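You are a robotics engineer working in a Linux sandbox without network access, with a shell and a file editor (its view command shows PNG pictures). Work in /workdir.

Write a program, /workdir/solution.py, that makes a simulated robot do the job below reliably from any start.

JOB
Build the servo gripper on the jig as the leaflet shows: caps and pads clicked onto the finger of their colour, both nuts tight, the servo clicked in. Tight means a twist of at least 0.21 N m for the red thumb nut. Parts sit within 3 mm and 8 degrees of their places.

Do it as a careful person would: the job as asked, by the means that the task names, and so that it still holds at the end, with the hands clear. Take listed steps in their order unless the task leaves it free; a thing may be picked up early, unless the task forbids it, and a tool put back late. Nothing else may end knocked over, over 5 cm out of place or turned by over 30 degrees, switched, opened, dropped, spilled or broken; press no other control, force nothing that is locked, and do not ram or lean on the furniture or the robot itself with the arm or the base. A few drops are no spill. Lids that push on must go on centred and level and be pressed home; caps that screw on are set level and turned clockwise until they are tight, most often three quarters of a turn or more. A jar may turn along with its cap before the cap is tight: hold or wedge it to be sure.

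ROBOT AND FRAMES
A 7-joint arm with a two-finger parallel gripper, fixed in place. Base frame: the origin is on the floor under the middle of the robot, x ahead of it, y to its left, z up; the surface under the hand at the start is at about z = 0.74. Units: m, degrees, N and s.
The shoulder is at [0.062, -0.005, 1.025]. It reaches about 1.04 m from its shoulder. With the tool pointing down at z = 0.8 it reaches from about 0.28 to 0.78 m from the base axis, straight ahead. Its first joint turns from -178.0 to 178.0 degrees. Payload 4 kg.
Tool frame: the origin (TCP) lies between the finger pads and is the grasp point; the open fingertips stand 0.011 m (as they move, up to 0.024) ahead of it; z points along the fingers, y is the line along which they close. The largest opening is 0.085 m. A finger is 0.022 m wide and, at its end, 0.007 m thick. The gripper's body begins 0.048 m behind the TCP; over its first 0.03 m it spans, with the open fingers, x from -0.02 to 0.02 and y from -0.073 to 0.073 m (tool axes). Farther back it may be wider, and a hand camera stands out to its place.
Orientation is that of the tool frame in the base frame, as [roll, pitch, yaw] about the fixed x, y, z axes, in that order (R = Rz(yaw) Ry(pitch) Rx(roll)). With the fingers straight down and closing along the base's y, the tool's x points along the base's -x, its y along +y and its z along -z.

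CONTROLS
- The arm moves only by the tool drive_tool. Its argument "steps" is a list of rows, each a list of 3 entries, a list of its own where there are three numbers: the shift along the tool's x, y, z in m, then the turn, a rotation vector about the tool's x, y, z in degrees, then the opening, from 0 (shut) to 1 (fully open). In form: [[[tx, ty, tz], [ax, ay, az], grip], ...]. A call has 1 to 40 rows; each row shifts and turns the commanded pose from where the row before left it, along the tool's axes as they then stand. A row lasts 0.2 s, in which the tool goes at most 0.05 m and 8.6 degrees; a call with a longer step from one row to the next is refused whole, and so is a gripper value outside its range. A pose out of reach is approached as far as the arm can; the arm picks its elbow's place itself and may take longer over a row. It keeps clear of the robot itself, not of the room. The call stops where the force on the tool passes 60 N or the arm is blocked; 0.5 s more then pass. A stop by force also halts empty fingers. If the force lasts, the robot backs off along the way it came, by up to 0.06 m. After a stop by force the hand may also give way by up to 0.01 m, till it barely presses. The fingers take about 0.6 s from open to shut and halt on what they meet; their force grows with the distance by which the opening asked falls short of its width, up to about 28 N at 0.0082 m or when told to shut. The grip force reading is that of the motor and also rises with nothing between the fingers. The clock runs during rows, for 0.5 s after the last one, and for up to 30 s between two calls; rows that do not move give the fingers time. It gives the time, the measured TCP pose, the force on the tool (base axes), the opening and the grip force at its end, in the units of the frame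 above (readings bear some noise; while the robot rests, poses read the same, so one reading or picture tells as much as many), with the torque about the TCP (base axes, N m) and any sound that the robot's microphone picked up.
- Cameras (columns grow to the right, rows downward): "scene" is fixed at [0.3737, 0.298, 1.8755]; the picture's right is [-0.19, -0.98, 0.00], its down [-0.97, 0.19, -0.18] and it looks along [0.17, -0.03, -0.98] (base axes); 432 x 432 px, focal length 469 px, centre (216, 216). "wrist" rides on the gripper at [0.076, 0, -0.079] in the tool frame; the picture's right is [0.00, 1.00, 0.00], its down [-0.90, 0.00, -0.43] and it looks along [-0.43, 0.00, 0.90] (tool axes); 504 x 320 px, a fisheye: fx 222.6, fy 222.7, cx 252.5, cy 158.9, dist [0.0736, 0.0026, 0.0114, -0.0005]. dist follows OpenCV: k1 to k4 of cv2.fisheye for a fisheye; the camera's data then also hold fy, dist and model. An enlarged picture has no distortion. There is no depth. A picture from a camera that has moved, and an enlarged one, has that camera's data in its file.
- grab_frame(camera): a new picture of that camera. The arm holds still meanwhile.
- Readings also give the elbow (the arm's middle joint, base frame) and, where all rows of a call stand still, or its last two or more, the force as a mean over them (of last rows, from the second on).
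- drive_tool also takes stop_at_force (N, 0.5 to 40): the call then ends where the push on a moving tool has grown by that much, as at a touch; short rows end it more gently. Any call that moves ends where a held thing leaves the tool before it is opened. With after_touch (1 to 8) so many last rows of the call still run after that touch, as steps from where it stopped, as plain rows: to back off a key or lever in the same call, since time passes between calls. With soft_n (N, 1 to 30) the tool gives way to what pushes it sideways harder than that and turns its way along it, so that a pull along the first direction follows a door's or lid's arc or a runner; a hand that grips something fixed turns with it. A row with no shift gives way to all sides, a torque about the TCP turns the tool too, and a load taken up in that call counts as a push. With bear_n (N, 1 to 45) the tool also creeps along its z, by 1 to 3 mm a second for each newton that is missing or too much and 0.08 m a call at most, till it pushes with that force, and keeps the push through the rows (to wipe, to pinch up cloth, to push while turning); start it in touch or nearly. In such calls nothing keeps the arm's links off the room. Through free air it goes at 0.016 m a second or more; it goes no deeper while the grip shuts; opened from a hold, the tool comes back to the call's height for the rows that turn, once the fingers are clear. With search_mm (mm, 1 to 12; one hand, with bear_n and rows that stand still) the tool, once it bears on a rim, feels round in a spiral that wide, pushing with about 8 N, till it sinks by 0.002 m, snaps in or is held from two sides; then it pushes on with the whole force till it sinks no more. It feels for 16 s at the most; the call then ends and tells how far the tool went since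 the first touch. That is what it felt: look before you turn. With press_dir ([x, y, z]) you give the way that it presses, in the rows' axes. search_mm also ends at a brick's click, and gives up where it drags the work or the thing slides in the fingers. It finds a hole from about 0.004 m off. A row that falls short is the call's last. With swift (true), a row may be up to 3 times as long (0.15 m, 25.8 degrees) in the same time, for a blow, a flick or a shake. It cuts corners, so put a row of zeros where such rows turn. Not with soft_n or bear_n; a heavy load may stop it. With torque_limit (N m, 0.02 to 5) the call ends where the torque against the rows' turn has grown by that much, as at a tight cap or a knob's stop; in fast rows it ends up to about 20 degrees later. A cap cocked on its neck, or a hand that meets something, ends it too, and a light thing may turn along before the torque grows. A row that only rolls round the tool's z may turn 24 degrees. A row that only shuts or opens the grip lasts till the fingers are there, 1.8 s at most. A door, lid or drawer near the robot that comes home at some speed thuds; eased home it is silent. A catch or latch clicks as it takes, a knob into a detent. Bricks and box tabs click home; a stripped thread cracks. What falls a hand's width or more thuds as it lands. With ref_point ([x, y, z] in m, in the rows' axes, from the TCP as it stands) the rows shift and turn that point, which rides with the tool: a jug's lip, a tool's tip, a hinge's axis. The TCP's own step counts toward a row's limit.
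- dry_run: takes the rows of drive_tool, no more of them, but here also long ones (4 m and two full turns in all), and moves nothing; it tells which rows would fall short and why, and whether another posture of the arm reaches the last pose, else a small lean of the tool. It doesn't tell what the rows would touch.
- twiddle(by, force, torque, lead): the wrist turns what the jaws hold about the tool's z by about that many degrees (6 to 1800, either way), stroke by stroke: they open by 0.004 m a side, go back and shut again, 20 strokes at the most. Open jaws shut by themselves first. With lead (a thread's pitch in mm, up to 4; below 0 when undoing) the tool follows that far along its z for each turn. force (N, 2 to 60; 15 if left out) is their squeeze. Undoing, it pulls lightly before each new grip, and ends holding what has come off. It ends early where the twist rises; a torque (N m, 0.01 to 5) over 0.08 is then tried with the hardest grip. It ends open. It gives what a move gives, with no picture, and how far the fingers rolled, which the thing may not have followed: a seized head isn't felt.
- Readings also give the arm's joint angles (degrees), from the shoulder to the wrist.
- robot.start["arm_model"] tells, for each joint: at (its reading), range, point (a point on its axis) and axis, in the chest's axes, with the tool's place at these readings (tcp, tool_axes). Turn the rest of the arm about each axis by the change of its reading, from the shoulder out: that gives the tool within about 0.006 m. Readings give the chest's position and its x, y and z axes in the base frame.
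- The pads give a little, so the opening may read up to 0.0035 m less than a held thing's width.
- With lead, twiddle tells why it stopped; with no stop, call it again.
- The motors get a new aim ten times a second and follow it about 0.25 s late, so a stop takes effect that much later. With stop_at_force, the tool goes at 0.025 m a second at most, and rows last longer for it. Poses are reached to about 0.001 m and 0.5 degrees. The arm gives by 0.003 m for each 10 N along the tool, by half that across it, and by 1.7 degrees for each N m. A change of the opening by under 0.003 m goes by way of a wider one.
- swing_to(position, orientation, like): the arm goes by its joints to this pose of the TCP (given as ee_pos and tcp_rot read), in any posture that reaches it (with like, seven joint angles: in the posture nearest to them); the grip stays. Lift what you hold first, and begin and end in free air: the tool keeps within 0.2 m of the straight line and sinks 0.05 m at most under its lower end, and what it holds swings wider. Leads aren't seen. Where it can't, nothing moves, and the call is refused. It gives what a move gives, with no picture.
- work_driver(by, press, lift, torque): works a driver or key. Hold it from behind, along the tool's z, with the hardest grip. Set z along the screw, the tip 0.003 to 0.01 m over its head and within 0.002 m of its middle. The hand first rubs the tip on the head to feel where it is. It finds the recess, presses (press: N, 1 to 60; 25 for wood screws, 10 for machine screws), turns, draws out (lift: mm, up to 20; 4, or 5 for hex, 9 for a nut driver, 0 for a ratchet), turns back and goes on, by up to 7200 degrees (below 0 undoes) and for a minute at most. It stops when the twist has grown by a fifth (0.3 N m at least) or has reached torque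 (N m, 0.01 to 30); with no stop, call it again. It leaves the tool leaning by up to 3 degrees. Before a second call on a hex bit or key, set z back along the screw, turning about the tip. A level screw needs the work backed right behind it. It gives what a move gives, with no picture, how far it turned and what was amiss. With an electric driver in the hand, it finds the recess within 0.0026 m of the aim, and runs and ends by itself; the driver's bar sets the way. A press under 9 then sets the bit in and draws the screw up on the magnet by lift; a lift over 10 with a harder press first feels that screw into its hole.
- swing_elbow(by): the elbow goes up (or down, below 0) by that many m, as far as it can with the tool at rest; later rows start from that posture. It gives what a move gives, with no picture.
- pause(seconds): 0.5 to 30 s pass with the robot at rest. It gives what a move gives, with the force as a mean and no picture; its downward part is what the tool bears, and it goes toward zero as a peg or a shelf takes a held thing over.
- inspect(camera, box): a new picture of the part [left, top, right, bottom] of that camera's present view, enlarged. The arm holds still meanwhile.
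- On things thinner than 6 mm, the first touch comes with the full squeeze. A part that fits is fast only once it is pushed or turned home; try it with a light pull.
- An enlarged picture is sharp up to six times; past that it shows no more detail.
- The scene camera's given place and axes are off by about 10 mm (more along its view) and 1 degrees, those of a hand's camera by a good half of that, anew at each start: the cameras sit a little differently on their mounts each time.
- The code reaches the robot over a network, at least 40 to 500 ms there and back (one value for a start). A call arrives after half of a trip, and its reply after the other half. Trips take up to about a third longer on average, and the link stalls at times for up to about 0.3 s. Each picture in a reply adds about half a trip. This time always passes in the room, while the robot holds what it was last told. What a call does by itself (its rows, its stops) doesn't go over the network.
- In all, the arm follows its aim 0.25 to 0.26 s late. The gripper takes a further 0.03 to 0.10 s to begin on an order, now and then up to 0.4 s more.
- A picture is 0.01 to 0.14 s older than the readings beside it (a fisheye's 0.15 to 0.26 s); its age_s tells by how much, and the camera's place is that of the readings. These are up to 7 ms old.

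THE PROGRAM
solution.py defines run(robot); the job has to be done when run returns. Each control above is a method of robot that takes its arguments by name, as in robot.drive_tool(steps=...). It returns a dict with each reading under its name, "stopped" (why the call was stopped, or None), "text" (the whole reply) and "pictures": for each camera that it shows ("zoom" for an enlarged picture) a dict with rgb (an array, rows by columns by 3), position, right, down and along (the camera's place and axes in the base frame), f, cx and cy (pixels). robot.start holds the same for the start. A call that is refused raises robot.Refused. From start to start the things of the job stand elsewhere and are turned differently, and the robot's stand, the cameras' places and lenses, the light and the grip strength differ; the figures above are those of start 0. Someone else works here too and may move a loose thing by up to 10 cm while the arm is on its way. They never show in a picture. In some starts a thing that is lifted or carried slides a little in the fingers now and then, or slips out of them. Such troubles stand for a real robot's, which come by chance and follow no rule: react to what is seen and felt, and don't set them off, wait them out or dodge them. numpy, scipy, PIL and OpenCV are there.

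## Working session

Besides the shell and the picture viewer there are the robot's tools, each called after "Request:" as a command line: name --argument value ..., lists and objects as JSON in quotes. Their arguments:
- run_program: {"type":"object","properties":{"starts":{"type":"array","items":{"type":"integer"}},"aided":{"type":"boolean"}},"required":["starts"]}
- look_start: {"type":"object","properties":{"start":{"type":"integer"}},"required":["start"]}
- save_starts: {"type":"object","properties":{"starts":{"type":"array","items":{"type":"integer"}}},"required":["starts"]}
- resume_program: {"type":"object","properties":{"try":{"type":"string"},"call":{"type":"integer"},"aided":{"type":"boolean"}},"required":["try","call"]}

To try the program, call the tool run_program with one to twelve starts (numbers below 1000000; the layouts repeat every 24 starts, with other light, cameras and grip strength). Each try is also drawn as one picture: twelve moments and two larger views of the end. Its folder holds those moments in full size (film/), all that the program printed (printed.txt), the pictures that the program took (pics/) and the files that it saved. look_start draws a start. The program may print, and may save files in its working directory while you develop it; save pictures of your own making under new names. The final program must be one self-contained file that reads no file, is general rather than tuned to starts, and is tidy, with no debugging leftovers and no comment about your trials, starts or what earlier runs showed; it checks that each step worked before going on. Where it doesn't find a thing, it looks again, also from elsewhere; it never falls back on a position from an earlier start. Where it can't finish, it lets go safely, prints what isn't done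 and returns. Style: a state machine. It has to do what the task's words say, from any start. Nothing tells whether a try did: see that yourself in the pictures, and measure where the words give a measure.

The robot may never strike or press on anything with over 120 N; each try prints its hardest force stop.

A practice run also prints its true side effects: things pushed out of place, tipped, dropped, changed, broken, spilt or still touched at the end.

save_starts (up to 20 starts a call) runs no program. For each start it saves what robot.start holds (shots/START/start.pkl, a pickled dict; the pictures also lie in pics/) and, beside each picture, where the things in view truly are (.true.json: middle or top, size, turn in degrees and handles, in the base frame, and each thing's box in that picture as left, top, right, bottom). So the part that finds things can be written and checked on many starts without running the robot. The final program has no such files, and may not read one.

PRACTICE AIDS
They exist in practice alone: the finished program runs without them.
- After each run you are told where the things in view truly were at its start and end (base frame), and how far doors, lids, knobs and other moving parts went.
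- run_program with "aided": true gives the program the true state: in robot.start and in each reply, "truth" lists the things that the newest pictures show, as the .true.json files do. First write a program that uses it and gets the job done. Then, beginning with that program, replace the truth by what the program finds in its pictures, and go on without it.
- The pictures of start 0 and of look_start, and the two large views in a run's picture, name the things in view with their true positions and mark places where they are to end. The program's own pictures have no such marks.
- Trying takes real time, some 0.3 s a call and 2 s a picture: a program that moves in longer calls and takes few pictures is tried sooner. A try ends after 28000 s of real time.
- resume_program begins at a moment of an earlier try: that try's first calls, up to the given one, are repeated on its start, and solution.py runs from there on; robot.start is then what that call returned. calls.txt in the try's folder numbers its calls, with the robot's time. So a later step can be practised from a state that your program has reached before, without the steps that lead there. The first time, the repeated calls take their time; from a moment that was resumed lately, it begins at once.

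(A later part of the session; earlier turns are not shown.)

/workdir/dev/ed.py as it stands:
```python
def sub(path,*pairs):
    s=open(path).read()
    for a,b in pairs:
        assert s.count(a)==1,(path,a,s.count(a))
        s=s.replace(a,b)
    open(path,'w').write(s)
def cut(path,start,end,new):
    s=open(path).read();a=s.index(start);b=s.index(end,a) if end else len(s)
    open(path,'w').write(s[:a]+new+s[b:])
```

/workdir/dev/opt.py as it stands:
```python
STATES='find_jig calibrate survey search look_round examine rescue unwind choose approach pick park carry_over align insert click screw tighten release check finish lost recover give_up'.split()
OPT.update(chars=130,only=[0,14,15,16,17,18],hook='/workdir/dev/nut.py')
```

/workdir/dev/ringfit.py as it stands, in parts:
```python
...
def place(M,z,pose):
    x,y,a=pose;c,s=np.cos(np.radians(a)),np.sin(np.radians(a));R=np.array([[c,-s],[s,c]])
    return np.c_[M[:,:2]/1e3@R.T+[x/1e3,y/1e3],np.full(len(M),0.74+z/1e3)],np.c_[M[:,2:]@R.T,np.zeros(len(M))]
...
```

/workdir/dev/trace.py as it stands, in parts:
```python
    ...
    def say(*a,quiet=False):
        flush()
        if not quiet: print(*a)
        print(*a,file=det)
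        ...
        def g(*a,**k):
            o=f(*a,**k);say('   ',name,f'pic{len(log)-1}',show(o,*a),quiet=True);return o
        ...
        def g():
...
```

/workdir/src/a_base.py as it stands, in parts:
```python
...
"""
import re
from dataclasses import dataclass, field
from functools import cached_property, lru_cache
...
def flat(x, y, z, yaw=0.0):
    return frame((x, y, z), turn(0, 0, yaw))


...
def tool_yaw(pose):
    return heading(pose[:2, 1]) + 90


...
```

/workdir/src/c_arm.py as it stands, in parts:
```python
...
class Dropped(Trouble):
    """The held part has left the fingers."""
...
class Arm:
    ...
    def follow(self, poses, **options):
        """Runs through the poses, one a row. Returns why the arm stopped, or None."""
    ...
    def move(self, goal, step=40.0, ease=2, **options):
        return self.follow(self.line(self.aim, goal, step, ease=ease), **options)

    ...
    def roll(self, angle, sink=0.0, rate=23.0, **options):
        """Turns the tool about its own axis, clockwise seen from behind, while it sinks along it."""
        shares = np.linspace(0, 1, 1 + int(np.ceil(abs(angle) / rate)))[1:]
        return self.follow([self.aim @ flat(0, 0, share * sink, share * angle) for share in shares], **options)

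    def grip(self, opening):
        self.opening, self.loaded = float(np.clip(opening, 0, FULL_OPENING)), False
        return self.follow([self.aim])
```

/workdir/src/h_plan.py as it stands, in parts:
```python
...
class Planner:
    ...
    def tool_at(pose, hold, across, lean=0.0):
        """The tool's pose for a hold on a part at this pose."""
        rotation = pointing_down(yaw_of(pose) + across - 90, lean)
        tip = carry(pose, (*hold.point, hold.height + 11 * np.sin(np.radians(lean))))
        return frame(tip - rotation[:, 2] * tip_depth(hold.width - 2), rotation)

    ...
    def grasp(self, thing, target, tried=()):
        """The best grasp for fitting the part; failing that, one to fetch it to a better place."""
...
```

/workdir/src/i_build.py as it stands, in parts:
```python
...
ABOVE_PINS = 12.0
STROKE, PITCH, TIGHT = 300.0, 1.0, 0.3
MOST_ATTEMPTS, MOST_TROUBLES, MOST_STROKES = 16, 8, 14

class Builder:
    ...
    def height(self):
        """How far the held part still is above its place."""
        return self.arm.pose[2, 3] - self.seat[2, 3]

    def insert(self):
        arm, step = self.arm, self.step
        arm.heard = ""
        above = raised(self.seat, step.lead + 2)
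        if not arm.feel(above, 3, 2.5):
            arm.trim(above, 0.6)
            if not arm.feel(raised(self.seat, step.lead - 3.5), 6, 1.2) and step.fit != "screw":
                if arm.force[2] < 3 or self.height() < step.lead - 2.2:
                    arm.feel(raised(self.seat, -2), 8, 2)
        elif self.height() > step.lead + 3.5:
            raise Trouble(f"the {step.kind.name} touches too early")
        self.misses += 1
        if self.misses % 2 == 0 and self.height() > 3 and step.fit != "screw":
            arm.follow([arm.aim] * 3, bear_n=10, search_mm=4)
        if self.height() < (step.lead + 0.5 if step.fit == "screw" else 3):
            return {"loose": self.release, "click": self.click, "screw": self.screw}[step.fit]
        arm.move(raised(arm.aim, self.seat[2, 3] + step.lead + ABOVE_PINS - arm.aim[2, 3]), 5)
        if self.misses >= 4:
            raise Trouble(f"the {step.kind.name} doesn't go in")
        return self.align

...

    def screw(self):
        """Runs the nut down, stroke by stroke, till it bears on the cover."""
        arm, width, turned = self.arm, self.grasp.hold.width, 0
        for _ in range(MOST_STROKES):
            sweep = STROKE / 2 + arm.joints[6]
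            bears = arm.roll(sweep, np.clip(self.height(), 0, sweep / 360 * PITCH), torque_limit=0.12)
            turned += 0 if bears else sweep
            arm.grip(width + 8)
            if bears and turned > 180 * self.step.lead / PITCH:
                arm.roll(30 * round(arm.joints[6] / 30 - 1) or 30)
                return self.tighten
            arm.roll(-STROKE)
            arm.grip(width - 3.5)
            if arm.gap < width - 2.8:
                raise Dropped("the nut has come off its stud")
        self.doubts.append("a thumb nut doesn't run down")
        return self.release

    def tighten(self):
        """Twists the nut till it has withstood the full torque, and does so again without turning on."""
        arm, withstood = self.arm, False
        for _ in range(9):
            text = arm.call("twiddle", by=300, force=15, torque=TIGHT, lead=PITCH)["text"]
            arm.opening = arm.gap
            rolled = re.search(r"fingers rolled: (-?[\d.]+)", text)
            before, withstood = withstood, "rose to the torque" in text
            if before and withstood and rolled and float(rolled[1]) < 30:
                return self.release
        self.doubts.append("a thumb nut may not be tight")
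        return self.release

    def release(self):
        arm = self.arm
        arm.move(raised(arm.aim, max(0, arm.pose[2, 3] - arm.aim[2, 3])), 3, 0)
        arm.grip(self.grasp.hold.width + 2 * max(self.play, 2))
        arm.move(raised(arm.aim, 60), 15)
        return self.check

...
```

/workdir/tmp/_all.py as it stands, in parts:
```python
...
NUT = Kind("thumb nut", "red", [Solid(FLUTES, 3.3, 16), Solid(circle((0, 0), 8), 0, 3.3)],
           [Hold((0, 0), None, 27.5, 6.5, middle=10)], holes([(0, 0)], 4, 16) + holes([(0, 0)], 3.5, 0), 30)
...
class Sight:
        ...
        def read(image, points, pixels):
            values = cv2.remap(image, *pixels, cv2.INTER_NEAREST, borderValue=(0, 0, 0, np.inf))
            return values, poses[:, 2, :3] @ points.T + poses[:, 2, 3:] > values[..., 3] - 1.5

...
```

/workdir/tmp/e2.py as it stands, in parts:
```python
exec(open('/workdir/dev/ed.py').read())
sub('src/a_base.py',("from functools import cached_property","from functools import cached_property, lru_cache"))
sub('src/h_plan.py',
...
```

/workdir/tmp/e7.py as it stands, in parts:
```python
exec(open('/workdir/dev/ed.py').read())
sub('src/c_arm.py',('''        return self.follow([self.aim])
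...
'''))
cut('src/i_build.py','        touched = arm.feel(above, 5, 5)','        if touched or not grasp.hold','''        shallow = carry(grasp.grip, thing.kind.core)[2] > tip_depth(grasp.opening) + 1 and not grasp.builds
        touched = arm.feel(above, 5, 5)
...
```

```bash
cd /workdir && for f in runs/0{0[5-9],1[0-8],22}_*/detail.txt; do [ -f $f ] && awk '/^  screw/{if(prev~/#/) {p=prev; getline n; getline; getline; getline g; print FILENAME, p, "||", n, "||", g}} {prev=$0}' $f; done | sed 's/aim\[[^]]*\]//g' | python3 -c "
import sys,re
o=[]
for l in sys.stdin:
    r=re.findall(r'F\[([^]]*)\] Tz \S+ g(\S+) rel\[([^]]*)\]',l)
    if len(r)<3: continue
    a=[float(x) for x in r[0][2].split()];F=[float(x) for x in r[0][0].split()];F2=[float(x) for x in r[1][0].split()];b=[float(x) for x in r[1][2].split()]
    o.append((a[2],F[2],(b[0]**2+b[1]**2)**.5,(F2[0]**2+F2[1]**2)**.5,float(r[2][1])))
print(len(o))
for k in range(5): print(sorted(round(x[k],1) for x in o))
"; awk '/^  screw/{n++} n==1' runs/015_start31/detail.txt | head -12 | cut -c1-200; grep -n -B12 "^  screw" runs/015_start31/detail.txt | grep -i "held_pose\|FORCED" | cut -c1-200; awk '/^== 19/{p=1} p' runs/022_start55/detail.txt | head -32 | cut -c1-190
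```

```text
58
[-8.0, -7.2, -6.8, -6.2, -6.1, -6.0, -6.0, -6.0, -5.9, -5.9, -5.9, -5.9, -5.9, -5.8, -5.8, -5.8, -5.8, -5.8, -5.8, -5.8, -5.8, -5.7, -5.7, -5.7, -5.7, -5.7, -5.7, -5.7, -5.7, -5.7, -5.7, -5.6, -5.6, -5.6, -5.6, -5.6, -5.6, -5.6, -5.6, -5.6, -5.6, -5.6, -5.6, -5.5, -5.5, -5.5, -5.5, -5.5, -5.5, -5.5, -5.4, -5.4, -5.4, -5.3, -5.3, -5.0, -4.7, -4.6]
[-0.6, -0.6, -0.3, -0.2, -0.1, 0.0, 0.0, 0.1, 0.1, 0.2, 0.3, 0.4, 0.7, 1.3, 1.4, 1.4, 1.7, 1.8, 1.8, 1.8, 2.0, 2.0, 2.1, 2.1, 2.2, 2.3, 2.3, 2.3, 2.3, 2.3, 2.4, 2.4, 2.5, 2.6, 2.6, 2.7, 2.7, 2.8, 2.8, 2.8, 2.9, 3.0, 3.3, 3.3, 3.4, 3.4, 3.5, 3.6, 3.8, 3.8, 3.9, 4.0, 4.0, 4.3, 4.6, 4.7, 5.0, 7.9]
[0.1, 0.2, 0.2, 0.2, 0.3, 0.3, 0.3, 0.4, 0.5, 0.5, 0.5, 0.5, 0.6, 0.6, 0.6, 0.6, 0.6, 0.8, 0.8, 0.8, 0.9, 0.9, 0.9, 0.9, 1.0, 1.0, 1.1, 1.1, 1.1, 1.1, 1.2, 1.3, 1.3, 1.3, 1.4, 1.4, 1.5, 1.5, 1.6, 1.6, 1.7, 1.8, 1.8, 1.9, 1.9, 2.0, 2.0, 2.1, 2.1, 2.2, 2.2, 2.5, 2.6, 2.8, 2.9, 3.3, 5.4, 21.8]
[0.2, 0.3, 0.5, 0.6, 0.8, 0.8, 0.9, 1.0, 1.3, 1.3, 1.4, 1.6, 1.6, 1.6, 1.6, 1.8, 1.8, 2.0, 2.1, 2.2, 2.3, 2.3, 2.5, 2.9, 2.9, 2.9, 3.0, 3.0, 3.2, 3.4, 3.4, 3.5, 3.6, 3.7, 3.8, 3.9, 3.9, 4.1, 4.3, 4.4, 4.4, 4.5, 4.6, 4.6, 4.9, 5.1, 5.3, 5.3, 5.7, 6.0, 6.2, 6.4, 6.6, 6.7, 7.0, 7.1, 9.1, 11.6]
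[24.5, 24.8, 26.9, 27.0, 27.0, 27.0, 27.0, 27.1, 27.2, 27.2, 27.2, 27.2, 27.2, 27.3, 27.3, 27.3, 27.3, 27.4, 27.4, 27.4, 27.4, 27.4, 27.5, 27.7, 27.7, 27.7, 27.7, 27.8, 27.8, 27.8, 27.8, 27.8, 27.8, 27.9, 27.9, 27.9, 27.9, 27.9, 27.9, 27.9, 27.9, 27.9, 27.9, 28.0, 28.0, 28.0, 28.0, 28.1, 28.1, 28.1, 28.1, 28.1, 28.1, 28.2, 28.2, 28.2, 28.2, 28.3]
  screw
   #1007 2287s d7 F[-0.2 -0.8 3.8] Tz 0.02 g28.0 rel[0.2 0.9 -4.9 0.4 0.1 148.4] aim[0.3 -0.8 -0.8 0.2 -0.3 0.0] q7 -115 
   #1008 2288s d1 F[-0.2 0.6 -0.5] Tz -0.01 g35.3 rel[0.4 0.9 -3.1 -0.0 -0.4 148.4] aim[0.2 -1.0 1.0 -0.3 -0.1 0.0] q7 -115 
   #1009 2293s d14 F[0.1 -0.5 0.3] Tz 0.04 g35.3 rel[0.9 0.7 -3.9 0.1 0.1 -151.9] aim[-1.0 -0.2 0.2 -0.0 0.1 -0.3] q7 109 
   #1010 2294s d1 F[-0.2 0.2 0.2] Tz 0.01 g28.1 rel[-0.1 0.0 -3.2 0.2 0.2 -151.3] aim[0.1 -0.1 0.9 -0.1 0.2 0.3] q7 108 
   #1011 2298s d12 F[0.2 0.1 1.5] Tz -0.01 g28.1 rel[0.4 0.1 -2.4 0.2 0.1 106.9] aim[-0.0 -0.4 1.0 0.2 -0.1 0.4] q7 -80 
   #1012 2299s d1 F[-0.4 -0.4 -0.1] Tz 0.02 g36.2 rel[0.1 0.3 -1.3 0.1 0.1 106.8] aim[0.3 -0.1 2.1 0.2 -0.0 0.3] q7 -80 
   #1013 2304s d14 F[-0.8 0.0 -0.8] Tz -0.01 g36.2 rel[-0.0 0.5 -2.5 -0.3 -0.1 166.5] aim[0.2 -0.5 0.9 -0.1 0.2 0.0] q7 144 
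   #1014 2305s d1 F[0.1 0.3 -0.2] Tz 0.01 g28.3 rel[-0.0 0.2 -2.7 -0.3 -0.1 166.5] aim[0.1 -0.2 0.7 -0.1 0.2 0.0] q7 144 
   #1015 2309s d13 F[0.4 -0.1 1.1] Tz -0.02 g28.3 rel[0.2 0.7 -1.6 0.1 0.2 101.0] aim[0.7 -0.3 1.0 0.2 0.0 0.1] q7 -73 
   #1016 2310s d1 F[-0.3 -0.4 -0.2] Tz 0.01 g35.9 rel[0.1 0.8 -1.7 0.1 0.2 100.9] aim[0.8 -0.2 0.9 0.1 0.0 0.0] q7 -73 
   #1017 2315s d14 F[-0.4 0.2 -0.2] Tz 0.01 g35.9 rel[0.3 0.8 -1.3 0.3 -0.2 161.0] aim[0.0 -0.8 1.3 -0.1 -0.2 0.1] q7 152 
1302-    held_pose pic174 share 0.99 mid-shift(tool) 0.14 -0.01 0.13 turn -0.04 -0.47 -0.20 gap 28.0
1463-    held_pose pic184 share 0.81 mid-shift(tool) 0.04 -0.05 -0.07 turn 0.06 -0.67 -1.76 gap 27.2
1512-    held_pose pic190 share 0.99 mid-shift(tool) -0.09 -0.04 0.05 turn -0.23 -0.55 0.44 gap 27.9
== 19 thumb nut call 202 clock 431.7 real 696 q [ 47.  45.  -7.  73.   5.  62. -55.]
  choose
  approach
   #203 436s d18 F[-0.6 0.5 1.0] Tz 0.02 g85.2 at[705 146 846] aim[0.2 1.1 -1.0 -0.1 -0.1 -0.1] q7 -2 
   #204 438s pause F[0.7 0.3 0.2] Tz 0.02 g85.2 at[705 146 846] aim[0.2 0.9 -1.1 -0.1 -0.1 -0.1] q7 -2 
    settle pic32 share 0.98 score 0.93 at 414.48 69.38 moved 0.3
  pick builds=True cost 0.1 lean 0 twist 5 open 38 hold [0 0]
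   #206 440s d4 F[-0.2 -0.2 -0.4] Tz -0.01 g37.6 rel[-0.2 0.9 -76.0 0.0 -0.1 0.2] aim[-0.2 0.9 -1.0 0.0 -0.1 0.2] q7 0 
   #207 443s d13 F[0.3 0.2 0.9] Tz 0.00 g37.6 rel[0.2 0.2 -14.0 -0.1 -0.1 0.2] aim[0.2 0.2 0.5 -0.1 -0.1 0.2] q7 0 
   #208 445s d6 F[1.0 0.0 -0.4] Tz 0.02 g37.6 rel[0.6 0.1 0.6 -0.1 -0.2 0.2] aim[0.6 0.1 0.6 -0.1 -0.2 0.2] q7 0 
   #209 446s d1 F[1.3 -0.2 1.2] Tz 0.00 g27.3 rel[1.7 0.4 -0.4 -0.1 -0.1 0.2] aim[1.7 0.4 -0.4 -0.1 -0.1 0.2] q7 0 
   #210 447s d4 F[0.1 0.2 0.3] Tz 0.00 g27.3 rel[0.8 -0.3 -30.3 0.0 -0.1 0.2] aim[0.8 -0.3 -0.3 0.0 -0.1 0.2] q7 0 
  carry_over
   #211 452s d18 F[0.7 0.2 0.2] Tz -0.02 g27.3 at[308 338 828] aim[-0.7 0.5 0.4 0.2 -0.1 -0.0] q7 -10 
  align
   #212 453s pause F[0.0 -0.7 -1.2] Tz 0.01 g27.3 at[308 338 828] aim[-0.8 0.6 0.5 0.2 -0.1 -0.0] q7 -10 
    held_pose pic33 share 0.82 mid-shift(tool) -0.54 -0.40 0.21 turn 0.05 0.17 -0.51 gap 27.3
  insert
   #214 455s d4 F[-0.6 -0.7 0.2] Tz 0.00 g27.3 rel[-0.5 0.6 -9.3 -0.2 0.2 -0.0] aim[-0.1 0.2 0.2 -0.1 0.1 -0.0] q7 -12 
   #215 456s d1 F[0.1 0.3 0.1] Tz -0.05 g27.3 rel[0.5 -0.5 -9.4 0.3 -0.0 -0.0] aim[0.3 -0.2 0.3 0.1 -0.0 -0.0] q7 -11 
   #216 457s d1 F[-0.1 -0.5 0.2] Tz -0.04 g27.3 rel[-0.2 0.7 -10.3 0.3 -0.0 -0.0] aim[-0.1 0.4 -0.2 0.1 -0.0 -0.0] q7 -11 
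   #217 458s d1 F[-0.3 0.0 0.6] Tz 0.00 g27.3 rel[-0.2 -0.3 -9.6 -0.2 0.2 -0.0] aim[-0.2 -0.3 0.4 -0.2 0.2 -0.0] q7 -12 
   #218 459s d5 F[0.3 -0.3 1.8] Tz 0.02 g27.3 rel[-0.2 0.3 -5.6 -0.2 0.2 -0.0] aim[-0.2 0.3 -1.1 -0.2 0.2 -0.0] q7 -12 
  screw
   #219 462s d7 F[-4.6 -10.7 7.4] Tz 0.02 g26.7 rel[-5.1 1.9 -5.0 -0.8 -0.1 138.5] aim[5.0 1.9 -0.9 -0.3 0.5 0.2] q7 -77 
   #220 463s d1 F[0.2 0.7 0.4] Tz 0.02 g35.1 rel[-5.0 2.0 -5.0 -0.8 -0.0 138.5] aim[5.1 1.8 -0.9 -0.2 0.5 0.2] q7 -77 
   #221 468s d14 F[-0.9 1.1 0.4] Tz 0.00 g35.1 rel[0.3 0.2 -3.4 -0.2 -0.2 -161.7] aim[-0.4 -0.1 0.7 0.1 -0.1 -0.0] q7 116 
   #222 469s d1 F[1.9 -0.5 0.7] Tz -0.02 g27.5 rel[0.4 0.9 -3.8 -0.1 -0.5 -161.6] aim[-0.6 -0.7 0.3 0.3 -0.1 0.1] q7 116 
   #223 473s d12 F[-3.1 -4.5 0.9] Tz 0.03 g27.5 rel[-2.2 -0.5 -2.4 -0.6 -0.3 103.7] aim[0.0 2.2 1.0 -0.5 0.2 -0.1] q7 -48 
   #224 474s d1 F[0.6 0.9 -0.4] Tz -0.01 g35.6 rel[-2.3 -0.9 -2.1 -0.5 -0.3 103.7] aim[-0.3 2.4 1.3 -0.4 0.2 -0.1] q7 -48 
   #225 479s d14 F[0.7 0.0 -0.4] Tz 0.00 g35.6 rel[1.1 0.5 -1.9 -0.3 -0.1 163.8] aim[-0.9 -0.7 1.5 -0.1 0.2 -0.0] q7 145 
   #226 480s d1 F[-2.1 0.4 0.5] Tz -0.02 g27.1 rel[0.8 -0.2 -1.5 -0.4 -0.2 163.7] aim[-0.8 -0.0 1.9 -0.2 0.2 -0.1] q7 145 
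```

```bash
cd /workdir && python3 - <<'E'
exec(open('dev/ed.py').read())
cut('src/i_build.py','    def screw(self):','    def release(self):','''    def screw(self):
        """Runs the nut down, stroke by stroke, till it bears on the cover."""
        arm, width, turned = self.arm, self.grasp.hold.width, 0
        for stroke in range(MOST_STROKES):
            if stroke:
                arm.roll(-STROKE)
                arm.grip(width - 3.5)
                if arm.gap < width - 2.8:
                    raise Dropped("the nut has come off its stud")
            sweep = STROKE / 2 + arm.joints[6]
            bears = arm.roll(sweep, np.clip(self.height(), 0, sweep / 360 * PITCH), torque_limit=0.12)
            turned += 0 if bears else sweep
            arm.grip(width + 8)
            if turned / 360 * PITCH > self.step.lead * (0.5 if bears else 1):
                break
        arm.roll(30 * round(arm.joints[6] / 30 - 1) or 30)
        return self.tighten

    def tighten(self):
        """Twists the nut till it has twice withstood more than the twist asked for."""
        arm, withstood = self.arm, 0
        for torque in TORQUES:
            arm.move(self.planner.tool_at(flat(*self.place[:3, 3]), self.grasp.hold, tool_yaw(arm.aim) + 90), 3, 0)
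            reply = arm.call("twiddle", by=300, force=15, torque=torque, lead=PITCH)
            arm.opening = arm.gap
            withstood += "rose to the torque" in reply["text"]
            if withstood == 2:
                return self.release
        self.doubts.append("a thumb nut may not be tight")
        return self.release

''')
sub('src/i_build.py',("STROKE, PITCH, TIGHT = 300.0, 1.0, 0.3\n","STROKE, PITCH = 300.0, 1.0\nTORQUES = 5 * [0.3] + 4 * [0.25]\n"),
("""        self.misses += 1
        if self.misses % 2 == 0 and self.height() > 3 and step.fit != "screw":
            arm.follow([arm.aim] * 3, bear_n=10, search_mm=4)
        if self.height() < (step.lead + 0.5 if step.fit == "screw" else 3):
""","""        self.misses += 1
        entered = step.lead - 0.9 if step.fit == "screw" else 3
        if self.misses % 2 == 0 and self.height() > entered:
            arm.follow([arm.aim] * 3, bear_n=10, search_mm=4)
        if self.height() < entered:
"""))
sub('src/a_base.py',("import re\n",""))
E
cat > dev/nut.py <<'E'
call0=B.arm.call
def call(control,**k):
    o=call0(control,**k)
    if control=='twiddle': say('    TW',k['torque'],o['fingers rolled'],o['strokes'],(o['stopped'] or '')[23:45])
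    return o
B.arm.call=call
ins0=B.insert;n=dict()
def insert():
    if B.step.kind is NUT and len(B.todo)==1:
        n['a']=n.get('a',0)+1
        if n['a']<=2: B.seat=flat(2.2,0,0)@B.seat;say('    forced miss')
    o=ins0()
    if B.step.kind is NUT: say('    height %.1f'%B.height(),o.__name__)
    return o
B.insert=insert
E
sed -i "s#^OPT.update.*#OPT.update(chars=60,only=[0,14,15,16,17,18],hook='/workdir/dev/nut.py')#" dev/opt.py; ./build.sh dev/trace.py
```

```text
(no output)
```

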